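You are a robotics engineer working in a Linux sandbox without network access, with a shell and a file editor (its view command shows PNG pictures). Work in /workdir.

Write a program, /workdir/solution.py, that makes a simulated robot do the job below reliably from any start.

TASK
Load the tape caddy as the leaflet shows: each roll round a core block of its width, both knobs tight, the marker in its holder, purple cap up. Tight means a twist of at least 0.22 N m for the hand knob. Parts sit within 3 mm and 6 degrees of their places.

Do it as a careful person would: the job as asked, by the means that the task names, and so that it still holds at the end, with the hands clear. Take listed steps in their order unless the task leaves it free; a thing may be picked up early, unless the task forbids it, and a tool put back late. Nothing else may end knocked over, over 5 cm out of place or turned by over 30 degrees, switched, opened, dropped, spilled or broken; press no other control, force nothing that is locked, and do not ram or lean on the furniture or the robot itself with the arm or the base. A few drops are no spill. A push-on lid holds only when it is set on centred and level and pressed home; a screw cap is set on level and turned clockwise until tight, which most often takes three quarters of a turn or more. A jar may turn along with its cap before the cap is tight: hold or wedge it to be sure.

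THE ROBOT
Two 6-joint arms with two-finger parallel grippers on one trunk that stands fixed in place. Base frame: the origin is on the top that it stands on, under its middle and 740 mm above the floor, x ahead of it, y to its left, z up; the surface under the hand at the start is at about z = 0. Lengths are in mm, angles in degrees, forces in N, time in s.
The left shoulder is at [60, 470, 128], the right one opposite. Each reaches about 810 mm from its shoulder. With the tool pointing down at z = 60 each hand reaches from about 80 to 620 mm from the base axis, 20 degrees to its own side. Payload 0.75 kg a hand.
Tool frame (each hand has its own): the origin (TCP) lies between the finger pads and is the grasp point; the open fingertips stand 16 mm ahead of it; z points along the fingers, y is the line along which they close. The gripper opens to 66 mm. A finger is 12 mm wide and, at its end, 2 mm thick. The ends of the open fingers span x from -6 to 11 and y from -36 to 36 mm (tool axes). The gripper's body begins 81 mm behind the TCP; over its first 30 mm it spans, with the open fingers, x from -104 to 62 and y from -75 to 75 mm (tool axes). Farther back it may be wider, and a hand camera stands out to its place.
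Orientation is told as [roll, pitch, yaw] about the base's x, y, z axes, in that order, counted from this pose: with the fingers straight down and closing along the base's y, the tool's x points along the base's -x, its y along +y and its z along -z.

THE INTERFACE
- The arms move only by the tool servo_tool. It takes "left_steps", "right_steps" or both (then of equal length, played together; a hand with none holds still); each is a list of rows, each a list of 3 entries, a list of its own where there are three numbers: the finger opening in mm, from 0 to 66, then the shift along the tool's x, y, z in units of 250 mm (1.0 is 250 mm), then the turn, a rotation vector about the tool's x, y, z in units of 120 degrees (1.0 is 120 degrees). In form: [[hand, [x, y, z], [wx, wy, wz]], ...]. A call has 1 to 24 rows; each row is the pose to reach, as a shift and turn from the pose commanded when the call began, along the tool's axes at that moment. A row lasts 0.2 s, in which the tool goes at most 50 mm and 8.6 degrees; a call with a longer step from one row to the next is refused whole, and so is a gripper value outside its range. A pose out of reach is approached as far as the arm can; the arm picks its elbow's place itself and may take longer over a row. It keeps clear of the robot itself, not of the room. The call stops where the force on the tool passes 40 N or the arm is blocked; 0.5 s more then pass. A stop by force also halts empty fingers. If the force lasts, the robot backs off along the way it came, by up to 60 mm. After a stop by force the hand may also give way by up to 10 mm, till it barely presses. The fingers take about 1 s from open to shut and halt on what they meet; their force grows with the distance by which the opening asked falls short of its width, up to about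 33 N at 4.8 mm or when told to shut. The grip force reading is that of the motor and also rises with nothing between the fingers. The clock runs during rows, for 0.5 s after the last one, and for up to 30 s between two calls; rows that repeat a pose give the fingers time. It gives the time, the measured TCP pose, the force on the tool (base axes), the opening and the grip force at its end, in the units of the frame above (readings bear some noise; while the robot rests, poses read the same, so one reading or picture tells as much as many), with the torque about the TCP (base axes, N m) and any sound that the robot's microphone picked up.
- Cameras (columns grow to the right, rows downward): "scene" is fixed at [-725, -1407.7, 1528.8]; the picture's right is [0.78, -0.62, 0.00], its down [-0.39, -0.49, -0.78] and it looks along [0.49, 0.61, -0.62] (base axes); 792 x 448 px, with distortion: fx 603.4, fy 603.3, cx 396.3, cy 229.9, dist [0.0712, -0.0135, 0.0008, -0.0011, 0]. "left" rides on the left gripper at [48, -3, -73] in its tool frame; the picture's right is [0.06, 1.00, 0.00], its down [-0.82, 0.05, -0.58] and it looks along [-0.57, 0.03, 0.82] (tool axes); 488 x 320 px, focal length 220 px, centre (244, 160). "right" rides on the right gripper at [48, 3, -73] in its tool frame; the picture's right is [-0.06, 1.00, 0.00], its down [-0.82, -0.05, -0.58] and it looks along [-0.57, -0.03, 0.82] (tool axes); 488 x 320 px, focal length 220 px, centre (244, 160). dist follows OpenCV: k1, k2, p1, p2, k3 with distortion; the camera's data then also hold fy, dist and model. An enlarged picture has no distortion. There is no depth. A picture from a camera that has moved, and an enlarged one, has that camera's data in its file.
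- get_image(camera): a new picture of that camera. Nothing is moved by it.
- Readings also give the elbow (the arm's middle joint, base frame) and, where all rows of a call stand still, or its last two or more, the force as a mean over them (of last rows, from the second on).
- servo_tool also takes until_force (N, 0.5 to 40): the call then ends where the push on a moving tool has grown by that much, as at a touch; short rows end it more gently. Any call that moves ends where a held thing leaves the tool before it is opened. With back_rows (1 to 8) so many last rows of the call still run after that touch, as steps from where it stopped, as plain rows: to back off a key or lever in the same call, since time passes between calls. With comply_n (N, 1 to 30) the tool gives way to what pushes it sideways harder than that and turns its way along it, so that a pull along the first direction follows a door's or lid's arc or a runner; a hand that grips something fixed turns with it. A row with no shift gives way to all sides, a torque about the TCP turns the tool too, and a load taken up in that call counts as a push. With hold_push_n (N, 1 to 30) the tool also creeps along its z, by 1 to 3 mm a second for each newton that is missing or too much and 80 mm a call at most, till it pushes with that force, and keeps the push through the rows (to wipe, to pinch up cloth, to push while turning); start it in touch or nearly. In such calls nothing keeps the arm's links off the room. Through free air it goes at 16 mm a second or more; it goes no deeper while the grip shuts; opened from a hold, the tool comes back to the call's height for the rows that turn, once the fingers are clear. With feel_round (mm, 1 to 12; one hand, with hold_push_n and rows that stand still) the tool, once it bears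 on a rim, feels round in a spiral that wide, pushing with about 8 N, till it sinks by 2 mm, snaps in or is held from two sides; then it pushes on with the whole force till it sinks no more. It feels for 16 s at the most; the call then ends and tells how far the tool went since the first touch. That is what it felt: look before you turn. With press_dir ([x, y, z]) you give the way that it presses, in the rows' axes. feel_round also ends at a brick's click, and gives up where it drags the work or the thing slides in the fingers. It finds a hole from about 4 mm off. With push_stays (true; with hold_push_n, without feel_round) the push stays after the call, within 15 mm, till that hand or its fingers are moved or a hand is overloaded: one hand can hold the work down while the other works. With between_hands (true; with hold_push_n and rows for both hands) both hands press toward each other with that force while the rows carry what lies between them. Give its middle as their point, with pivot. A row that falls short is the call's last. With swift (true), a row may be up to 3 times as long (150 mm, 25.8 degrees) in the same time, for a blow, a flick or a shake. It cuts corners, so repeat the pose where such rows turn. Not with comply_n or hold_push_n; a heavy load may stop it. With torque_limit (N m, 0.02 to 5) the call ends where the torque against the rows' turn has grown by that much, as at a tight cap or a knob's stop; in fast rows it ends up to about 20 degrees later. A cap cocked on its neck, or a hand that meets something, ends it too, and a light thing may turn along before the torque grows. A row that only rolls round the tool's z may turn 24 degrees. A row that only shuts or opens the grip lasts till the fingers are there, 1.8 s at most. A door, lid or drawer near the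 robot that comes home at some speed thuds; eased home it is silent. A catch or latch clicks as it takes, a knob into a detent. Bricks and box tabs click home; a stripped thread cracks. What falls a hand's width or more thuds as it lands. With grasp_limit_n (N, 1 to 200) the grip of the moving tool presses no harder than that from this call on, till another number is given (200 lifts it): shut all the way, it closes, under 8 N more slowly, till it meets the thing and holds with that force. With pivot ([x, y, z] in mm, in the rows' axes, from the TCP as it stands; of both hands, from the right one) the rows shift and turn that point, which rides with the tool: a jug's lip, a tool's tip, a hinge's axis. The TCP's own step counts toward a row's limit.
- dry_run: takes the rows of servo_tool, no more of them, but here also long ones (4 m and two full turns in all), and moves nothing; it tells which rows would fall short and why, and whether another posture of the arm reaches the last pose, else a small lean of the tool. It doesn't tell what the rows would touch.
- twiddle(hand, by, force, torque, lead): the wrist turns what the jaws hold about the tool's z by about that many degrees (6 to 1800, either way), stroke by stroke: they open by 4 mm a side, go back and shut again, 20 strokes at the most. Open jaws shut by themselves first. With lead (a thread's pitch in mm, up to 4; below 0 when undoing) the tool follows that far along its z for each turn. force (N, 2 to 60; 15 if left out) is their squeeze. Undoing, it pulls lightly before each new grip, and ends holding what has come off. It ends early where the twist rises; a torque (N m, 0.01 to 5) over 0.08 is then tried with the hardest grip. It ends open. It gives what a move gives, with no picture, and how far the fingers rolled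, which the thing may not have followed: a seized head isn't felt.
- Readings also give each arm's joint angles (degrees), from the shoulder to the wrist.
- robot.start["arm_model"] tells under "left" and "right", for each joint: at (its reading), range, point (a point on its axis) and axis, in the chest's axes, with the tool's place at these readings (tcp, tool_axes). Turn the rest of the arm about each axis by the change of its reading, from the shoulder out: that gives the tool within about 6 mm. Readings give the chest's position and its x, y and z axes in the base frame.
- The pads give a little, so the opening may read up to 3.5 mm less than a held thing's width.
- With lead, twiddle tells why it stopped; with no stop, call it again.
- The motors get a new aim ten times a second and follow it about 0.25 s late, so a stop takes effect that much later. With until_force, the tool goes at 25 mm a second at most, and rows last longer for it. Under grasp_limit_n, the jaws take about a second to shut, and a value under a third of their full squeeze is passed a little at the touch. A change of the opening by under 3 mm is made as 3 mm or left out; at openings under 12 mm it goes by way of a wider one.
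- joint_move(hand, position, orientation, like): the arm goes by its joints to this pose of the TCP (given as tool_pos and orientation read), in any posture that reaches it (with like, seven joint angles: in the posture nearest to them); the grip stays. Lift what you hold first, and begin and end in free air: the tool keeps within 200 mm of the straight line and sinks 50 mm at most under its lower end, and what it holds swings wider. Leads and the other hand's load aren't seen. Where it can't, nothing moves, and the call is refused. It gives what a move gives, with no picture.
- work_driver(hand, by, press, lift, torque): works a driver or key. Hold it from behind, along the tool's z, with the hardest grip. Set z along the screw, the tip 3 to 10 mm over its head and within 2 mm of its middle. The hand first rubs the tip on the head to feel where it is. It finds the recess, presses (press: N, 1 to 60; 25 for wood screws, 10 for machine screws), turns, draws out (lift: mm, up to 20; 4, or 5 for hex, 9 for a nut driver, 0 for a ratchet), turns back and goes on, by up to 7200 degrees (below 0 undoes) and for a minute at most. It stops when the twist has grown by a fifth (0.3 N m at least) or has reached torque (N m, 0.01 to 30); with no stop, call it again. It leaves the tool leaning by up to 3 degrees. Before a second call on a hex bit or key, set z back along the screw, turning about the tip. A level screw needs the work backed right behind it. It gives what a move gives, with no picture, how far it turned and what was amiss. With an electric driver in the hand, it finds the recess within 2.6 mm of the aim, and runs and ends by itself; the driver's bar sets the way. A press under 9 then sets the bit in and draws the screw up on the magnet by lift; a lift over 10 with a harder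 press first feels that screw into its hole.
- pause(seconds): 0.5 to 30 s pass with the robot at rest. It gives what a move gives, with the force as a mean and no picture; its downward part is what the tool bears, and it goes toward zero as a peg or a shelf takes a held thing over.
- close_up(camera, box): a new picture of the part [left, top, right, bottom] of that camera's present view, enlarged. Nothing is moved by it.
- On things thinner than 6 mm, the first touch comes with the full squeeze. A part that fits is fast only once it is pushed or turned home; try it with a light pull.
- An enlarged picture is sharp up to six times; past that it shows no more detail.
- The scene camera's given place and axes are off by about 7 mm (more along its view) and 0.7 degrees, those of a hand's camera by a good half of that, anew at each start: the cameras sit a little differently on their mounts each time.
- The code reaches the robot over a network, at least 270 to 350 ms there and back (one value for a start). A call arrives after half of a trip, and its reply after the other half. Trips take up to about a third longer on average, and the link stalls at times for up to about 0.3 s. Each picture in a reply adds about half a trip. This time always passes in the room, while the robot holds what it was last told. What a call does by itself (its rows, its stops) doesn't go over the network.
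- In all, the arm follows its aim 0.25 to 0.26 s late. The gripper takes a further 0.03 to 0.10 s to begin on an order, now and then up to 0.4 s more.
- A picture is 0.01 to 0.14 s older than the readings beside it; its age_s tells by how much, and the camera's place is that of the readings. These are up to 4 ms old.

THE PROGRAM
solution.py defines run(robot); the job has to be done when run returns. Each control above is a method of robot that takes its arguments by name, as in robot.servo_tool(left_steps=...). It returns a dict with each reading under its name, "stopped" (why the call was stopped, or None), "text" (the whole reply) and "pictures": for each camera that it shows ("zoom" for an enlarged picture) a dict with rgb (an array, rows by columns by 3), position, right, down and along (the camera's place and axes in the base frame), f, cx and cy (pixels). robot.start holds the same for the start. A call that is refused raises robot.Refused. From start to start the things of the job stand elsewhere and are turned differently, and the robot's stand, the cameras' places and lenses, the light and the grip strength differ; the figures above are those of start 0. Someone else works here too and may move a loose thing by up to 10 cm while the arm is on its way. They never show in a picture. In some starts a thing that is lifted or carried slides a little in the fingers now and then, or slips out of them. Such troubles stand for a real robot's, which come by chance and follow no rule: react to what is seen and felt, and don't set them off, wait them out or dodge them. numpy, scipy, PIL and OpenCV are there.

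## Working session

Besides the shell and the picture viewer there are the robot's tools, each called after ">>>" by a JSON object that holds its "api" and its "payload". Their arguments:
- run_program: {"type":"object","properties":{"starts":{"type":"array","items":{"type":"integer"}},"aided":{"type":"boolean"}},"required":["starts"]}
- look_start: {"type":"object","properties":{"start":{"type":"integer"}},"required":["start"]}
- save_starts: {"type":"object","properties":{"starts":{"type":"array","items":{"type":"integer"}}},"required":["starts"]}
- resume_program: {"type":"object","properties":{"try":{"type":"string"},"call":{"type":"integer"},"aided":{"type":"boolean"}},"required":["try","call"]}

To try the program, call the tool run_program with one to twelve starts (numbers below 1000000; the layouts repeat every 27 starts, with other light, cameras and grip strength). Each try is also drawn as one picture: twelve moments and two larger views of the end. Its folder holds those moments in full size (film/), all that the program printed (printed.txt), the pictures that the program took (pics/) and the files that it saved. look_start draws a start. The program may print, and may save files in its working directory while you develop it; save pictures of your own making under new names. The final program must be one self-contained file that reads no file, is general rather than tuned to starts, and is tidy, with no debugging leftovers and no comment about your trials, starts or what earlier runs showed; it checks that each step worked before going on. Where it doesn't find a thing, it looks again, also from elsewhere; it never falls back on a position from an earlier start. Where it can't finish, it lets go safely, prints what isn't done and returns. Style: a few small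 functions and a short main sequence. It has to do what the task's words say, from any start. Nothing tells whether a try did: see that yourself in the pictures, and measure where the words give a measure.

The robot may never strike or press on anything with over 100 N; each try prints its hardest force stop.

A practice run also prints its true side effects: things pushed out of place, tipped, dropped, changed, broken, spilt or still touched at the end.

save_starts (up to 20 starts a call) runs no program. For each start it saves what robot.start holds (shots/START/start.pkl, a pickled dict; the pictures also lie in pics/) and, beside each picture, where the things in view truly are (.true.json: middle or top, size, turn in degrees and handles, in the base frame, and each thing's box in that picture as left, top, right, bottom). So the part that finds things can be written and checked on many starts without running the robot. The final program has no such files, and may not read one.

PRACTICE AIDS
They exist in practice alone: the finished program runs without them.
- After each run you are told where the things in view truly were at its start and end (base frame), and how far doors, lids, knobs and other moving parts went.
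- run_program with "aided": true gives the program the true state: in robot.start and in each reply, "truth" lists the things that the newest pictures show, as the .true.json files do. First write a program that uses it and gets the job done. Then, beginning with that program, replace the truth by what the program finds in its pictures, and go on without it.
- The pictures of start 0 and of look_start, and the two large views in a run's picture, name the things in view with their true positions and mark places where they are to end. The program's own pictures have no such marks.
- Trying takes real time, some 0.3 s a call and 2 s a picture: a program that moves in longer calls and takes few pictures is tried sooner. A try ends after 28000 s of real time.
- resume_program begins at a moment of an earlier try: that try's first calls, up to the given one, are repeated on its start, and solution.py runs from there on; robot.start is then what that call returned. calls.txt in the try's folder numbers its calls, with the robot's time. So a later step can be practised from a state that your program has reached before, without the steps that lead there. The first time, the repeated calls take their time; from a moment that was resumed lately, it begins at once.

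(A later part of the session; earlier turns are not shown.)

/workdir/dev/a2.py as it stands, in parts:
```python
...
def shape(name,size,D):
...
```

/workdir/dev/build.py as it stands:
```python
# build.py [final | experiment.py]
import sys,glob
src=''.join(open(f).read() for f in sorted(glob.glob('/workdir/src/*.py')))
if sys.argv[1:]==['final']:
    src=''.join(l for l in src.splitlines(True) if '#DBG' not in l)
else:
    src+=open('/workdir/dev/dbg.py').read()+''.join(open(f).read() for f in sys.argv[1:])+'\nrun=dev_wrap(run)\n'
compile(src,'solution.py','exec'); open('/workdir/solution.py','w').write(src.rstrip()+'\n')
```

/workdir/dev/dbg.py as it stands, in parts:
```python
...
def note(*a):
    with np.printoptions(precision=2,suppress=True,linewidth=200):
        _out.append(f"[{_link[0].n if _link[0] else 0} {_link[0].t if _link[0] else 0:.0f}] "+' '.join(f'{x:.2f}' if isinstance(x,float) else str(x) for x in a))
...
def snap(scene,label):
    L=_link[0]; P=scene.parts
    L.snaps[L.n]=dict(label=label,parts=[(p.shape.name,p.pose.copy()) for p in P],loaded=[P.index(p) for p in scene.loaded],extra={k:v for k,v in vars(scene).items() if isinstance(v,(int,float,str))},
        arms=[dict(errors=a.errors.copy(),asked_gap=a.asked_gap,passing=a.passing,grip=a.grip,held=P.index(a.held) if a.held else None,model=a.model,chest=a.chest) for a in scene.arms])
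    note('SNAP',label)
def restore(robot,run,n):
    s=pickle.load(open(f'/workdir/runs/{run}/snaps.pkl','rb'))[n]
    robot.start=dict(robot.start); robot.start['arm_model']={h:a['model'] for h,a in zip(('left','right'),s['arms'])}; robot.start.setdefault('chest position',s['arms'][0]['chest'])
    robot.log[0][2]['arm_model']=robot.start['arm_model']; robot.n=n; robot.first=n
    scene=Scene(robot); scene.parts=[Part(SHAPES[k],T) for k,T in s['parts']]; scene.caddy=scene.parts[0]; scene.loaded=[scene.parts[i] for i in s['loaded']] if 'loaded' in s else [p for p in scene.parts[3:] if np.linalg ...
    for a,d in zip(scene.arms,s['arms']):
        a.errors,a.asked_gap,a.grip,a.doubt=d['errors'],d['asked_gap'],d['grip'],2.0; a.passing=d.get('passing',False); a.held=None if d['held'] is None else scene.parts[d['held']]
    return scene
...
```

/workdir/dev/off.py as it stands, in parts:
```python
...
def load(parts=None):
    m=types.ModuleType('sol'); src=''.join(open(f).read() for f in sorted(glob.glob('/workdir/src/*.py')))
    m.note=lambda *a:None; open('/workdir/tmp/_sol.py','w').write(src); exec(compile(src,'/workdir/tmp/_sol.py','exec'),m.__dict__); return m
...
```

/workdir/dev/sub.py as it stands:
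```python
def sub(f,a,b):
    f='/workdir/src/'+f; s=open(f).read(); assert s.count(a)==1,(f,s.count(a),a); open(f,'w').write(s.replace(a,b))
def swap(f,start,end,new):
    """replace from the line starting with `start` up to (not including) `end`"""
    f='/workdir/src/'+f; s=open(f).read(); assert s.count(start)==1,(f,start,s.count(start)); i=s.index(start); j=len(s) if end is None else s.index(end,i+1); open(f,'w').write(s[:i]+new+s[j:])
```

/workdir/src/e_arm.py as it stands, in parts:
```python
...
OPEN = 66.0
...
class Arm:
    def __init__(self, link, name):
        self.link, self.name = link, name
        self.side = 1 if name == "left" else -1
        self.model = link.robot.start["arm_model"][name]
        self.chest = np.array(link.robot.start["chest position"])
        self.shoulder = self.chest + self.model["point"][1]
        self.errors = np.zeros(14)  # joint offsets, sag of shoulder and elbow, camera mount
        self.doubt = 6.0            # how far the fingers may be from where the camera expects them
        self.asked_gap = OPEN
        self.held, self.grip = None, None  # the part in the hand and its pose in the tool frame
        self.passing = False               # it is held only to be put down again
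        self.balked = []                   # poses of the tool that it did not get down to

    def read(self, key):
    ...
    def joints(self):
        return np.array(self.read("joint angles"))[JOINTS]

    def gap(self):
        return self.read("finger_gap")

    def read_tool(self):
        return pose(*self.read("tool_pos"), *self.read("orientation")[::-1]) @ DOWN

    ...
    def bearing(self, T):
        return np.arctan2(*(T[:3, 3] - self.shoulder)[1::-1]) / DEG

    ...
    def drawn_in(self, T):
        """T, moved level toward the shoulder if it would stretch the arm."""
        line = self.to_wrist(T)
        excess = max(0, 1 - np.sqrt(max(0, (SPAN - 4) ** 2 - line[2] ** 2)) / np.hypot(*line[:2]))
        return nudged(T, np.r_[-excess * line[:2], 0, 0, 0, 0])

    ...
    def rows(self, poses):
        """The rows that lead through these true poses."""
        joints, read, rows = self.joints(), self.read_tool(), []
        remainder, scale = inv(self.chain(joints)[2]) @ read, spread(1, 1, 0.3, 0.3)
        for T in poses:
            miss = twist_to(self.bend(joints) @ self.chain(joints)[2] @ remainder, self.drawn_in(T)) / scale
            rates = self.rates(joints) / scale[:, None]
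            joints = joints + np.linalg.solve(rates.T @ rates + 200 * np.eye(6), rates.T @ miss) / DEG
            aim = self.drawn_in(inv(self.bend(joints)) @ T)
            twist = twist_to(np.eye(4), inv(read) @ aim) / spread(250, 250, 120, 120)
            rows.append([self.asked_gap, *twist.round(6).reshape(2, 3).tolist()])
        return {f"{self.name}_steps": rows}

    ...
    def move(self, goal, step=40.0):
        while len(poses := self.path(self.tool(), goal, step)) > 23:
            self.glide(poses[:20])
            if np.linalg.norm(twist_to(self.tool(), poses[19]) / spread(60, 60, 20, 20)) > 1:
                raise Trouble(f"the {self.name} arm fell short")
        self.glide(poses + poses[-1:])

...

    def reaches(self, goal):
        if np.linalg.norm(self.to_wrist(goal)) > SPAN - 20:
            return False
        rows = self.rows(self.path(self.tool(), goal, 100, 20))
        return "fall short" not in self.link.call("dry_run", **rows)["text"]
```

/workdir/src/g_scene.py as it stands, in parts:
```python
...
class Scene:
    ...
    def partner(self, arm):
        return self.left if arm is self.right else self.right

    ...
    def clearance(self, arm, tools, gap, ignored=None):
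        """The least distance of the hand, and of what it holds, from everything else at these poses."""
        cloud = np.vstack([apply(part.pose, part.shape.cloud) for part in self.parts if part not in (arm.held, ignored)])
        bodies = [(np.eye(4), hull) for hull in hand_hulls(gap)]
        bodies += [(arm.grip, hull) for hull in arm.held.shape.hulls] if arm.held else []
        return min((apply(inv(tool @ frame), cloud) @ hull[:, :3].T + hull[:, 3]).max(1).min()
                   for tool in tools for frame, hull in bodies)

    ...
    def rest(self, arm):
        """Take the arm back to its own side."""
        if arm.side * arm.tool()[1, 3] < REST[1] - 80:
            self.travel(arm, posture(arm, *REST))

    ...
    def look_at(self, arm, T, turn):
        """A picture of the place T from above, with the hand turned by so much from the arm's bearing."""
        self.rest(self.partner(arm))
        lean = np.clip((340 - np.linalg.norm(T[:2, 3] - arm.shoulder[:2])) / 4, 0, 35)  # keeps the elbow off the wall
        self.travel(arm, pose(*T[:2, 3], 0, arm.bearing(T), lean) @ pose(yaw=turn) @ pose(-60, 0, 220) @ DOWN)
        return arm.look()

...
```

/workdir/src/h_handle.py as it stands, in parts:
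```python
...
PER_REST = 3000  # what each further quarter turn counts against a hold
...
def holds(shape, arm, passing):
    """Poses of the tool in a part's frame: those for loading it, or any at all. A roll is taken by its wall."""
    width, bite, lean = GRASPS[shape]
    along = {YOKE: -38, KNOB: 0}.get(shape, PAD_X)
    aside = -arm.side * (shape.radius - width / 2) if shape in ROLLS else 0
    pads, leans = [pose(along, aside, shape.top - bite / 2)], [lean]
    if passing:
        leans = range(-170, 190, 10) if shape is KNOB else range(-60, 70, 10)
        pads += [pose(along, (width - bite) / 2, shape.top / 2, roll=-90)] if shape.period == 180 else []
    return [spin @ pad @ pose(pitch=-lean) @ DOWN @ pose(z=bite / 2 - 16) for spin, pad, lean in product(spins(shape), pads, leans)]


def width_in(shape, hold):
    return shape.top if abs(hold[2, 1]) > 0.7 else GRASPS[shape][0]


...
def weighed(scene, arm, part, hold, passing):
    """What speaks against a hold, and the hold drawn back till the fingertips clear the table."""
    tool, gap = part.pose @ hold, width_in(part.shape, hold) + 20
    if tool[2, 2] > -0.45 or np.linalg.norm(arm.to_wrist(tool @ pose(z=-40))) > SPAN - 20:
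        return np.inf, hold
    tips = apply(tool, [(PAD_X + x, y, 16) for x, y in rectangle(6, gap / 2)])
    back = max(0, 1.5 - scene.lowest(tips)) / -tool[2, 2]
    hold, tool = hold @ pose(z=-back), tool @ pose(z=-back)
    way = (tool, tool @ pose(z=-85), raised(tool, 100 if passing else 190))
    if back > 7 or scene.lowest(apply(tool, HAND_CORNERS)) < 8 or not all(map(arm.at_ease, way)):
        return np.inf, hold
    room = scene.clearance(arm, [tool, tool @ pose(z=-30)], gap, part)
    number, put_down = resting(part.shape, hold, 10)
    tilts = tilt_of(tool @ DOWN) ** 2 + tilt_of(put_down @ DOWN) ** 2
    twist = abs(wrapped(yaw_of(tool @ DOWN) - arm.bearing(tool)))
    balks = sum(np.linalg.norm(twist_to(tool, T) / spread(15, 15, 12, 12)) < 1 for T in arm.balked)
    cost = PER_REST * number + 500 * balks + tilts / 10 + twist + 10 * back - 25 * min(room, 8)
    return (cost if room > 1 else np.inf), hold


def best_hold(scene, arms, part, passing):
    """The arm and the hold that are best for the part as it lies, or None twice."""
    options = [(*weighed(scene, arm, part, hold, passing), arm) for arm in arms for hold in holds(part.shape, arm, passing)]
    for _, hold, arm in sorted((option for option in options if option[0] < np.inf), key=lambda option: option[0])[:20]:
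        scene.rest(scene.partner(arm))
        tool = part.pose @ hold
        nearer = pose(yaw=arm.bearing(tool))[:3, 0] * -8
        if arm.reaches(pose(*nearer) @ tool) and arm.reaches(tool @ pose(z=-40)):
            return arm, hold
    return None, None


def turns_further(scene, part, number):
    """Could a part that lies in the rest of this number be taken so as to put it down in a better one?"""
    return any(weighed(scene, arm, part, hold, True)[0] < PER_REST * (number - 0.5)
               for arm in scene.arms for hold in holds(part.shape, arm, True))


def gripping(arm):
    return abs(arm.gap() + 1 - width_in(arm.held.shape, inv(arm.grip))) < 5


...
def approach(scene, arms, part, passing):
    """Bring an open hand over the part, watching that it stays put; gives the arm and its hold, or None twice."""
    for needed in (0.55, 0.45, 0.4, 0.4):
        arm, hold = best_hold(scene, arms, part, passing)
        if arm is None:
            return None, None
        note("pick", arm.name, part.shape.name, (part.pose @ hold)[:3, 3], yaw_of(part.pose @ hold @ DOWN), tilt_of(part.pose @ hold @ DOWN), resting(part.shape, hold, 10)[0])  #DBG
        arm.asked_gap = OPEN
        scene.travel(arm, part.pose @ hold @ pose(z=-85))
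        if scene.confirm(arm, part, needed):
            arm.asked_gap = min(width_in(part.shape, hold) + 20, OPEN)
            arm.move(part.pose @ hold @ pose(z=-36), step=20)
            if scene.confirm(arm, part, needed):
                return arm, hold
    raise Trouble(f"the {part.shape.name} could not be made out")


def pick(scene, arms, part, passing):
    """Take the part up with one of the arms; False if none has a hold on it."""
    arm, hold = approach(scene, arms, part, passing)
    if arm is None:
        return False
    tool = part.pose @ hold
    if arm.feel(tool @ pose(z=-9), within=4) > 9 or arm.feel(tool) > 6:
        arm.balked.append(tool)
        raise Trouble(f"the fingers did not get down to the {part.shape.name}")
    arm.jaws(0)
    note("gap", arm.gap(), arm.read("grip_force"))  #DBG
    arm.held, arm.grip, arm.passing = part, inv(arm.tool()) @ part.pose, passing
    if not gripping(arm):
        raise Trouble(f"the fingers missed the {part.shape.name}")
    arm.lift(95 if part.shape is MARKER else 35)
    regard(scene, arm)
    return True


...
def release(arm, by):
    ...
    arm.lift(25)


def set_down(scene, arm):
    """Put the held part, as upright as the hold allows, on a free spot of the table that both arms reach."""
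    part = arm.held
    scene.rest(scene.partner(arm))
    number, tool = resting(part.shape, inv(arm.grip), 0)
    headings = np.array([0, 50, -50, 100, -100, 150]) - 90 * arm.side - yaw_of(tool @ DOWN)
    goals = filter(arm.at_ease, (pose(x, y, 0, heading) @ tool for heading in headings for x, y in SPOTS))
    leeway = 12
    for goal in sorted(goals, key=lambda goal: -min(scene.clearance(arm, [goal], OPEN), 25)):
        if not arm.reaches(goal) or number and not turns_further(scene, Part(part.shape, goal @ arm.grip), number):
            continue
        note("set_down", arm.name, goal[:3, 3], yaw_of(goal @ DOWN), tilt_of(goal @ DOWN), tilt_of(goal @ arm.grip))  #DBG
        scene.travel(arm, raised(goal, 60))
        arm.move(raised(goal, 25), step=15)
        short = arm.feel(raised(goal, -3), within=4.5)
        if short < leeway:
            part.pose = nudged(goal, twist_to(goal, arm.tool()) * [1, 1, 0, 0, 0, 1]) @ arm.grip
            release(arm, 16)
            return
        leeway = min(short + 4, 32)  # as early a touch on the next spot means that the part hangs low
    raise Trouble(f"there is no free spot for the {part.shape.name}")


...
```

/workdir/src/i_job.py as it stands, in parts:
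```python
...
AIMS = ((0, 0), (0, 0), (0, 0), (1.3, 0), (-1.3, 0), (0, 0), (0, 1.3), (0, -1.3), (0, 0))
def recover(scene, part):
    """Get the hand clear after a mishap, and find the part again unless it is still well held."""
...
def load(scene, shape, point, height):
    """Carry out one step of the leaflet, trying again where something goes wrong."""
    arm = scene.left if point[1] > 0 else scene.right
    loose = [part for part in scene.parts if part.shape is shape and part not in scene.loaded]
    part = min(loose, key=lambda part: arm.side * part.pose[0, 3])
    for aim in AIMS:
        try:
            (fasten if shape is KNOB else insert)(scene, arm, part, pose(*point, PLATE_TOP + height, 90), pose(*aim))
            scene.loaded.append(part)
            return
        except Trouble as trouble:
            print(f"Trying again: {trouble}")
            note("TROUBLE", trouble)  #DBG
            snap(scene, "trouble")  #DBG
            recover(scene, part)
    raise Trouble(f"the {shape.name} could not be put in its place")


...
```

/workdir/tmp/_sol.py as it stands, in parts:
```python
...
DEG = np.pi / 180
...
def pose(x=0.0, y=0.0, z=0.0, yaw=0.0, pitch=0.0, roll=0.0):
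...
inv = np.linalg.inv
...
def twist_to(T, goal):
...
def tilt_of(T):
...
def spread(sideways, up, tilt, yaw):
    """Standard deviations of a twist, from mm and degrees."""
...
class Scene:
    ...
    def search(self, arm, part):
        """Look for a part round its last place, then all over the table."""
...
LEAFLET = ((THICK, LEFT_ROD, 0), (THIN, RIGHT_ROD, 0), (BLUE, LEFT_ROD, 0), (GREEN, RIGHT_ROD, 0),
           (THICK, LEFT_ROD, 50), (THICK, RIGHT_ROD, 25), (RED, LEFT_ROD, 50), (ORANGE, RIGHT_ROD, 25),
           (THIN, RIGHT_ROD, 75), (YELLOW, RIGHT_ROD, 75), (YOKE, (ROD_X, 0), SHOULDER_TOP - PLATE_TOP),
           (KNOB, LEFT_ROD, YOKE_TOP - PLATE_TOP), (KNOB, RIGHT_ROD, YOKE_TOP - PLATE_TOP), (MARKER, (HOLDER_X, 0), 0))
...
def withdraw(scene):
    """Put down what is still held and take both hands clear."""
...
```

```bash
cd /workdir/dev && python3 d42.py 031_start32 147 9 v | grep -v '^1' | head -24; python3 d42.py 031_start35 467 5 | tail -14;  python3 d42.py 031_start35 467 5 v | grep -c ease; python3 - <<'E'
from off import *
log=pickle.load(open('/workdir/runs/031_start35/log.pkl','rb'))
for i in list(range(91,102))+list(range(118,123)):
    n,k,r=log[i]
    if n=='dry_run': print(i,r['text'][:170])
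E
```

```text
trouble thin core block
[[   0.21   -0.01   -0.98  565.37]
 [  -0.98   -0.08   -0.21 -132.1 ]
 [  -0.07    1.     -0.03   15.82]
 [   0.      0.      0.      1.  ]]
0 right [ 555.02 -144.58   29.73] [-0.15  0.8  -0.58] ease [1, 1, 1] low 0 room -11.3
0 right [ 554.79 -143.64   30.85] [-0.12  0.69 -0.72] ease [1, 1, 1] low 26 room -5.5
0 right [ 554.52 -142.52   31.79] [-0.09  0.56 -0.83] 3517 
0 right [ 554.24 -141.26   32.51] [-0.06  0.41 -0.91] 6010 
0 right [ 553.94 -139.89   33.  ] [-0.02  0.25 -0.97] 5942 
trouble red tape
[[  0.01   0.34   0.94 491.23]
 [ -0.     0.94  -0.34  53.63]
 [ -1.    -0.     0.01  46.4 ]
 [  0.     0.     0.     1.  ]]
1 left [510.22  92.45  38.99] [ 0.4  -0.38 -0.83] 525 
463 get_image 
464 servo_tool 
465 servo_tool 
466 servo_tool 
467 get_image 
56
92 right hand would fall short: row 9 (row 9: the arm would meet the robot's body; short by 7.0 mm and 5.0 degrees; no clear posture reaches the last pose from here; it does
93 right hand would fall short: row 9 (row 9: the arm would meet the robot's body; short by 10.0 mm and 8.0 degrees; no clear posture reaches the last pose from here; it doe
95 left hand would fall short: row 11 (row 11: joint 6 at its end (1 is at the shoulder); short by 10.0 mm and 101.0 degrees; another posture of the arm reaches the last pos
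96 left hand would fall short: row 10 (row 10: joint 6 at its end (1 is at the shoulder); short by 10.0 mm and 94.0 degrees; another posture of the arm reaches the last pose
97 left hand would fall short: row 10 (row 10: the arm would meet the robot's body; short by 9.0 mm and 77.0 degrees; no clear posture reaches the last pose from here; it do
98 left hand would fall short: row 10 (row 10: the arm would meet the robot's body; short by 10.0 mm and 87.0 degrees; no clear posture reaches the last pose from here; it d
99 left hand would fall short: row 10 (row 10: joint 6 at its end (1 is at the shoulder); short by 10.0 mm and 90.0 degrees; another posture of the arm reaches the last pose
100 every row is in reach
101 every row is in reach
119 left hand would fall short: row 10, 11, 12, 13 (row 10: joint 6 at its end (1 is at the shoulder); short by 8.0 mm and 99.0 degrees; another posture of the arm reaches th
120 every row is in reach
121 every row is in reach
```

```bash
cd /workdir/dev && python3 - <<'E'
from off import *
log=pickle.load(open('/workdir/runs/031_start32/log.pkl','rb'))
for i in range(143,152):
    n,k,r=log[i]
    print(i,n,r['text'][:250] if n=='dry_run' else (r.get('right_tool_pos'),r.get('right_orientation'),r.get('right_joint angles')))
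log=pickle.load(open('/workdir/runs/031_start13/log.pkl','rb'))
for i in range(372,388):
    n,k,r=log[i]
    print(i,n,r['text'][:190] if n=='dry_run' else (r.get('left_tool_pos'),r.get('left_orientation'),r.get('left_joint angles'),r['text'].split('\n')[1][:120] if 'out of reach' in r['text'] else ''))
E
```

```text
143 servo_tool ([458.3, -124.5, 216.1], [0.4, -0.2, 166.5], [41.0, 43.7, 0.0, 24.3, -0.1, 112.3, -125.6])
144 get_image (None, None, None)
145 dry_run right hand would fall short: row 10, 11, 12, 13 (row 10: the arm is stretched; short by 22.0 mm and 322.0 degrees; another posture of the arm reaches the last pose)
146 dry_run right hand would fall short: row 10, 11, 12, 13 (row 10: joint 6 at its end (1 is at the shoulder); short by 8.0 mm and 128.0 degrees; another posture of the arm reaches the last pose)
147 dry_run right hand would fall short: row 10, 11, 12, 13 (row 10: joint 6 at its end (1 is at the shoulder); short by 9.0 mm and 131.0 degrees; another posture of the arm reaches the last pose)
148 servo_tool ([458.1, -124.7, 215.1], [0.5, -0.3, 166.5], [41.0, 43.7, 0.0, 24.6, -0.1, 112.3, -125.6])
149 servo_tool ([445.6, -135.5, 250.4], [-0.4, 0.4, 166.5], [41.0, 40.0, 0.0, 24.2, -0.1, 115.2, -125.6])
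150 servo_tool ([457.5, -143.4, 239.8], [-0.1, -0.2, 18.2], [39.5, 40.4, 0.0, 25.7, -0.2, 113.7, 21.2])
151 servo_tool ([277.9, -351.5, 261.6], [-0.1, -0.9, 44.8], [28.4, -21.2, 0.0, 105.1, 0.2, 95.3, -16.4])
372 get_image (None, None, None, '')
373 dry_run left hand would fall short: row 10, 11, 12 (row 10: joint 6 at its end (1 is at the shoulder); short by 5.0 mm and 100.0 degrees; another posture of the arm reaches the last pose)
374 dry_run left hand would fall short: row 10, 11, 12, 13 (row 10: the arm is stretched; short by 16.0 mm and 306.0 degrees; another posture of the arm reaches the last pose)
375 dry_run left hand would fall short: row 10, 11, 12, 13, 14 (row 10: joint 6 at its end (1 is at the shoulder); short by 5.0 mm and 113.0 degrees; another posture of the arm reaches the last pose)
376 dry_run left hand would fall short: row 10, 11, 12, 13, 14 (row 10: joint 6 at its end (1 is at the shoulder); short by 5.0 mm and 105.0 degrees; another posture of the arm reaches the last pose)
377 dry_run left hand would fall short: row 10, 11, 12, 13, 14, 15 (row 10: joint 6 at its end (1 is at the shoulder); short by 4.0 mm and 109.0 degrees; another posture of the arm reaches the last pose
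378 dry_run every row is in reach
379 dry_run every row is in reach
380 servo_tool ([525.8, 79.9, 183.4], [-48.1, -36.2, 90.5], [55.9, 49.8, 0.0, 37.3, -57.1, 86.8, 130.0], '')
381 servo_tool ([527.2, 76.4, 151.9], [-49.5, -35.3, 90.5], [56.1, 49.6, 0.0, 44.2, -58.1, 82.0, 136.3], '')
382 get_image (None, None, None, '')
383 servo_tool ([559.2, 97.1, 130.2], [-49.3, -35.1, 90.0], [52.2, 50.5, 0.0, 46.4, -58.4, 76.6, 136.9], '')
384 get_image (None, None, None, '')
385 servo_tool ([558.8, 98.7, 145.6], [-47.9, -36.7, 89.2], [52.1, 50.6, 0.0, 43.1, -57.6, 79.2, 132.4], '')
386 servo_tool ([535.9, 177.5, 178.5], [-13.8, -11.2, -61.7], [25.4, 50.2, 0.0, 21.4, 18.5, 107.0, -32.1], '')
387 servo_tool ([535.1, 178.6, 178.9], [-13.6, -11.0, -62.0], [25.4, 49.6, 0.0, 22.4, 18.2, 106.6, -32.6], '')
```

```bash
cd /workdir/dev && python3 - <<'E'
from sub import *
sub('e_arm.py','''        joints, read, rows = self.joints(), self.read_tool(), []
''','''        joints, read, rows, turn = self.joints(), self.read_tool(), [], np.zeros(3)
''')
sub('e_arm.py','''            twist = twist_to(np.eye(4), inv(read) @ aim) / spread(250, 250, 120, 120)
            rows.append([self.asked_gap, *twist.round(6).reshape(2, 3).tolist()])
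''','''            shift, shortest = twist_to(np.eye(4), inv(read) @ aim).reshape(2, 3)
            turn = shortest if shortest @ turn > -1 else shortest * (1 - 2 * np.pi / np.linalg.norm(shortest))
            rows.append([self.asked_gap, (shift / 250).round(6).tolist(), (turn / DEG / 120).round(6).tolist()])
''')
sub('e_arm.py','twist_to(self.tool(), poses[19]) /','twist_to(self.tool(), self.drawn_in(poses[19])) /')
sub('e_arm.py','''        self.balked = []                   # poses of the tool that it did not get down to
''','''        self.tried = []                    # poses of the tool that are better not used again
''')
sub('e_arm.py','''    def reaches(self, goal):
''','''    def tries_near(self, goal):
        return sum(np.linalg.norm(twist_to(goal, T) / spread(15, 15, 12, 12)) < 1 for T in self.tried)

    def reaches(self, goal):
''')
sub('h_handle.py','''    balks = sum(np.linalg.norm(twist_to(tool, T) / spread(15, 15, 12, 12)) < 1 for T in arm.balked)
    cost = PER_REST * number + 500 * balks + tilts / 10 + twist + 10 * back - 25 * min(room, 8)
''','''    cost = PER_REST * number + 500 * arm.tries_near(tool) + tilts / 10 + twist + 10 * back - 25 * min(room, 8)
''')
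sub('h_handle.py','arm.balked.append(tool)','arm.tried.append(tool)')
sub('h_handle.py','''    for goal in sorted(goals, key=lambda goal: -min(scene.clearance(arm, [goal], OPEN), 25)):
''','''    for goal in sorted(goals, key=lambda goal: 5 * arm.tries_near(goal) - min(scene.clearance(arm, [goal], OPEN), 25)):
''')
sub('h_handle.py','''            release(arm, 16)
            return
''','''            arm.tried += [goal] if number else []
            release(arm, 16)
            return
''')
sub('h_handle.py','''        pads += [pose(along, (width - bite) / 2, shape.top / 2, roll=-90)] if shape.period == 180 else []
''','''        if shape.either_way_up:
            pads.append(pose(along, shape.outline[:, 1].max() - bite / 2, shape.top / 2, roll=-90))
''')
swap('h_handle.py','def best_hold(','def turns_further','''def best_hold(scene, arms, part, passing):
    """The arm and the hold that are best for the part as it lies, or None twice."""
    options = [(*weighed(scene, arm, part, hold, passing), arm) for arm in arms for hold in holds(part.shape, arm, passing)]
    for _, hold, arm in sorted((option for option in options if option[0] < np.inf), key=lambda option: option[0])[:20]:
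        scene.rest(scene.partner(arm))
        tool = part.pose @ hold
        nearer = pose(*-8 * pose(yaw=arm.bearing(tool))[:3, 0]) @ tool
        if arm.reaches(nearer) and arm.reaches(tool @ pose(z=-40)):
            return arm, hold
    return None, None


''')
sub('h_handle.py','''        arm, hold = best_hold(scene, arms, part, passing)
        if arm is None:
''','''        if part.shape.either_way_up and tilt_of(part.pose) > 60 and (part.pose[:2, 3] - HOME) @ part.pose[:2, 2] > 0:
            part.pose = part.pose @ pose(z=part.shape.top, roll=180)  # its face toward the robot counts as its top
        arm, hold = best_hold(scene, arms, part, passing)
        if arm is None:
''')
sub('g_scene.py','''        lean = np.clip((340 - np.linalg.norm(T[:2, 3] - arm.shoulder[:2])) / 4, 0, 35)  # keeps the elbow off the wall
''','''        distance = np.linalg.norm(T[:2, 3] - arm.shoulder[:2])
        lean = np.interp(distance, (200, 340, 500, 640), (35, 0, 0, -30))  # neither folds nor stretches the arm
''')
sub('i_job.py','''    for aim in AIMS:
        try:
''','''    for attempt, aim in enumerate(AIMS):
        try:
            if attempt:
                recover(scene, part)
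''')
sub('i_job.py','''            snap(scene, "trouble")  #DBG
            recover(scene, part)
''','''            snap(scene, "trouble")  #DBG
''')
sub('i_job.py','''                set_down(scene, arm)
            scene.rest(arm)
''','''                set_down(scene, arm)
            elif arm.gap() < OPEN - 20:
                release(arm, 12)
            scene.rest(arm)
''')
E
grep -n "HOME" ../src/*.py; sed -n '/^def holds(/,/^def width_in/p' ../src/h_handle.py
```

```text
../src/h_handle.py:115:        if part.shape.either_way_up and tilt_of(part.pose) > 60 and (part.pose[:2, 3] - HOME) @ part.pose[:2, 2] > 0:
def holds(shape, arm, passing):
    """Poses of the tool in a part's frame: those for loading it, or any at all. A roll is taken by its wall."""
    width, bite, lean = GRASPS[shape]
    along = {YOKE: -38, KNOB: 0}.get(shape, PAD_X)
    aside = -arm.side * (shape.radius - width / 2) if shape in ROLLS else 0
    pads, leans = [pose(along, aside, shape.top - bite / 2)], [lean]
    if passing:
        leans = range(-170, 190, 10) if shape is KNOB else range(-60, 70, 10)
        if shape.either_way_up:
            pads.append(pose(along, shape.outline[:, 1].max() - bite / 2, shape.top / 2, roll=-90))
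    return [spin @ pad @ pose(pitch=-lean) @ DOWN @ pose(z=bite / 2 - 16) for spin, pad, lean in product(spins(shape), pads, leans)]


def width_in(shape, hold):
```

```bash
cd /workdir/dev && python3 - <<'E'
from sub import *
sub('h_handle.py','''        if part.shape.either_way_up and tilt_of(part.pose) > 60 and (part.pose[:2, 3] - HOME) @ part.pose[:2, 2] > 0:
            part.pose = part.pose @ pose(z=part.shape.top, roll=180)  # its face toward the robot counts as its top
        arm, hold = best_hold(scene, arms, part, passing)
''','''        arm, hold = best_hold(scene, arms, part, passing)
        if arm is None and part.shape.either_way_up and tilt_of(part.pose) > 60:
            part.pose = part.pose @ pose(z=part.shape.top, roll=180)  # let its other face count as its top
            arm, hold = best_hold(scene, arms, part, passing)
''')
sub('h_handle.py','''    return abs(arm.gap() + 1 - width_in(arm.held.shape, inv(arm.grip))) < 5
''','''    return abs(arm.gap() - width_in(arm.held.shape, inv(arm.grip))) < 6
''')
E
cat > e18.py <<'E'
def run(robot):
    scene=restore(robot,RUN[0],RUN[1])
    part=scene.parts[RUN[2]]; scene.search(min(scene.arms,key=lambda a:np.linalg.norm(twist_to(a.tool(),part.pose)[:3])),part)
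    step=LEAFLET[len(scene.loaded)]
    try: load(scene,*step)
    except Trouble as t: note('GAVE UP',t); print(t)
    withdraw(scene)
E
cd ..; echo "RUN=('031_start32',147,9)" > dev/e18a.py; python3 dev/build.py dev/e18.py dev/e18a.py; grep -n "either_way_up" src/*.py | cut -c1-120
```

```text
src/b_models.py:10:        self.either_way_up = foot == 0 and len(prisms) == 1
src/b_models.py:27:        if foot_shows and self.either_way_up:
src/d_search.py:74:            for k in range(count // 2 + 5 if shape.either_way_up else count) for spin in np.arange(0,
src/h_handle.py:26:        if shape.either_way_up:
src/h_handle.py:116:        if arm is None and part.shape.either_way_up and tilt_of(part.pose) > 60:
```

>>> {"api": "resume_program", "payload": {"try": "031_start32", "call": 147, "aided": true}}

```text
start 32: the program ran to its end; ended at 604 s after 225 calls; force stops 0; side effects: none; picture: runs/032_start32/film.png
truly, at the start (base frame, mm): caddy base middle [395.0, -10.0, 72.0], turned -88.0 degrees; thick core block middle [233.0, -472.0, 25.0], turned 40.0 degrees; blue court tape middle [263.0, 240.0, 31.0], turned -90.0 degrees; thin core block middle [446.0, -235.0, 19.0], turned -90.0 degrees; green court tape middle [320.0, 360.0, 19.0], turned -90.0 degrees; thick core block middle [310.0, -235.0, 31.0], turned -90.0 degrees; red court tape middle [453.0, 360.0, 31.0], turned -90.0 degrees; thick core block middle [514.0, -235.0, 31.0], turned -90.0 degrees; orange court tape middle [493.0, 240.0, 31.0], turned -90.0 degrees; thin core block middle [378.0, -235.0, 19.0], turned -90.0 degrees; yellow court tape middle [378.0, 240.0, 19.0], turned -90.0 degrees; carrying yoke middle [348.0, -318.0, 13.0], turned 0.0 degrees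; chalk marker middle [508.0, -380.0, 65.0], turned -90.0 degrees; hand knob middle [231.0, -383.0, 17.0], turned 93.0 degrees; hand knob middle [392.0, -479.0, 11.0], turned 70.0 degrees; parts tray middle [378.0, -300.0, 13.0], turned -90.0 degrees
truly, at the end (base frame, mm): caddy base middle [395.0, -10.0, 72.0], turned -88.0 degrees; thick core block middle [409.0, 66.0, 43.0], turned 93.0 degrees; blue court tape middle [263.0, 240.0, 31.0], turned -90.0 degrees; thin core block middle [416.0, -83.0, 31.0], turned -87.0 degrees; green court tape middle [320.0, 360.0, 19.0], turned -90.0 degrees; thick core block middle [310.0, -235.0, 31.0], turned -90.0 degrees; red court tape middle [453.0, 360.0, 31.0], turned -90.0 degrees; thick core block middle [514.0, -235.0, 31.0], turned -90.0 degrees; orange court tape middle [493.0, 240.0, 31.0], turned -90.0 degrees; thin core block middle [378.0, -235.0, 19.0], turned -90.0 degrees; yellow court tape middle [378.0, 240.0, 19.0], turned -90.0 degrees; carrying yoke middle [348.0, -318.0, 13.0], turned 0.0 degrees; chalk marker middle [508.0, -380.0, 65.0], turned -90.0 degrees; hand knob middle [231.0, -383.0, 17.0], turned 93.0 degrees; hand knob middle [392.0, -479.0, 11.0], turned 70.0 degrees; parts tray middle [378.0, 300.0, 8.0], turned -90.0 degrees
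Trying again: no hold was found on the thin core block
```

```bash
cd /workdir && cp -r src bak/src_v7 && ls && wc -l src/*.py && cat dev/lg.sh && grep -n "SNAP\|pick\|set_down\|no hold\|Trouble\|retry" runs/032_start32/out.txt | head -60
```

```text
bak
dev
pics
runs
shots
solution.py
src
start0
tmp
  105 src/a_head.py
   90 src/b_models.py
  141 src/c_vision.py
  140 src/d_search.py
  213 src/e_arm.py
   73 src/f_calib.py
  212 src/g_scene.py
  347 src/h_handle.py
   74 src/i_job.py
 1395 total
#!/bin/bash
# lg.sh run [from-pattern] : condensed log
sed -n "/${2:-caddy \[}/,\$p" /workdir/runs/$1/out.txt | grep -v -E '^\[[0-9 ]*\] (found|SNAP (bef|sett|low)|confirm .* 0\.[789][0-9] |gap )' | sed -E 's/ +/ /g; s/\[ /[/g' | cut -c1-160
14:[156 282] SNAP locate 9 4
15:[158 282] pick right thin core block [ 552.   -136.71   33.7 ] 100.21 20.30 2
22:[168 304] set_down right [217.5   -0.58  31.14] 90.00 19.90 90.00
24:[177 321] pick right thin core block [217.69  -5.96  33.46] -90.04 30.00 1
31:[198 340] set_down right [227.02  -1.8   41.81] 140.00 61.09 90.00
33:[207 361] pick right thin core block [206.71   5.09  46.27] 49.63 30.00 1
41:[224 379] set_down right [188.77  78.42  44.78] 90.00 29.30 90.00
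43:[234 400] pick left thin core block [191.5   98.42  46.27] -92.36 30.00 1
50:[246 412] set_down left [196.81 -30.86  45.49] -90.00 28.72 90.00
52:[256 431] pick right thin core block [197.45 -49.26  46.27] 86.14 30.00 1
59:[265 444] TROUBLE no hold was found on the thin core block
60:[265 444] SNAP trouble
62:[269 446] set_down right [197.36  30.13  46.74] 90.00 29.74 90.00
64:[279 464] pick left thin core block [196.28  48.63  46.27] -86.17 30.00 1
71:[292 477] set_down left [188.25 -80.29  47.04] -90.00 29.77 90.00
73:[303 497] pick right thin core block [187.91 -96.61  46.27] 92.98 30.00 1
80:[317 510] set_down right [222.96 -14.01  44.42] 140.00 29.30 90.00
82:[325 524] pick right thin core block [208.19   0.76  40.42] 142.11 40.00 0
89:[337 540] set_down right [178.62  -2.42  22.74] 140.00 50.26 0.00
91:[346 556] pick right thin core block [174.48   0.84  25.09] 136.08 20.00 0
101:[359 576] SNAP before settle
107:[364 586] SNAP settled
109:[365 592] SNAP lowered
```

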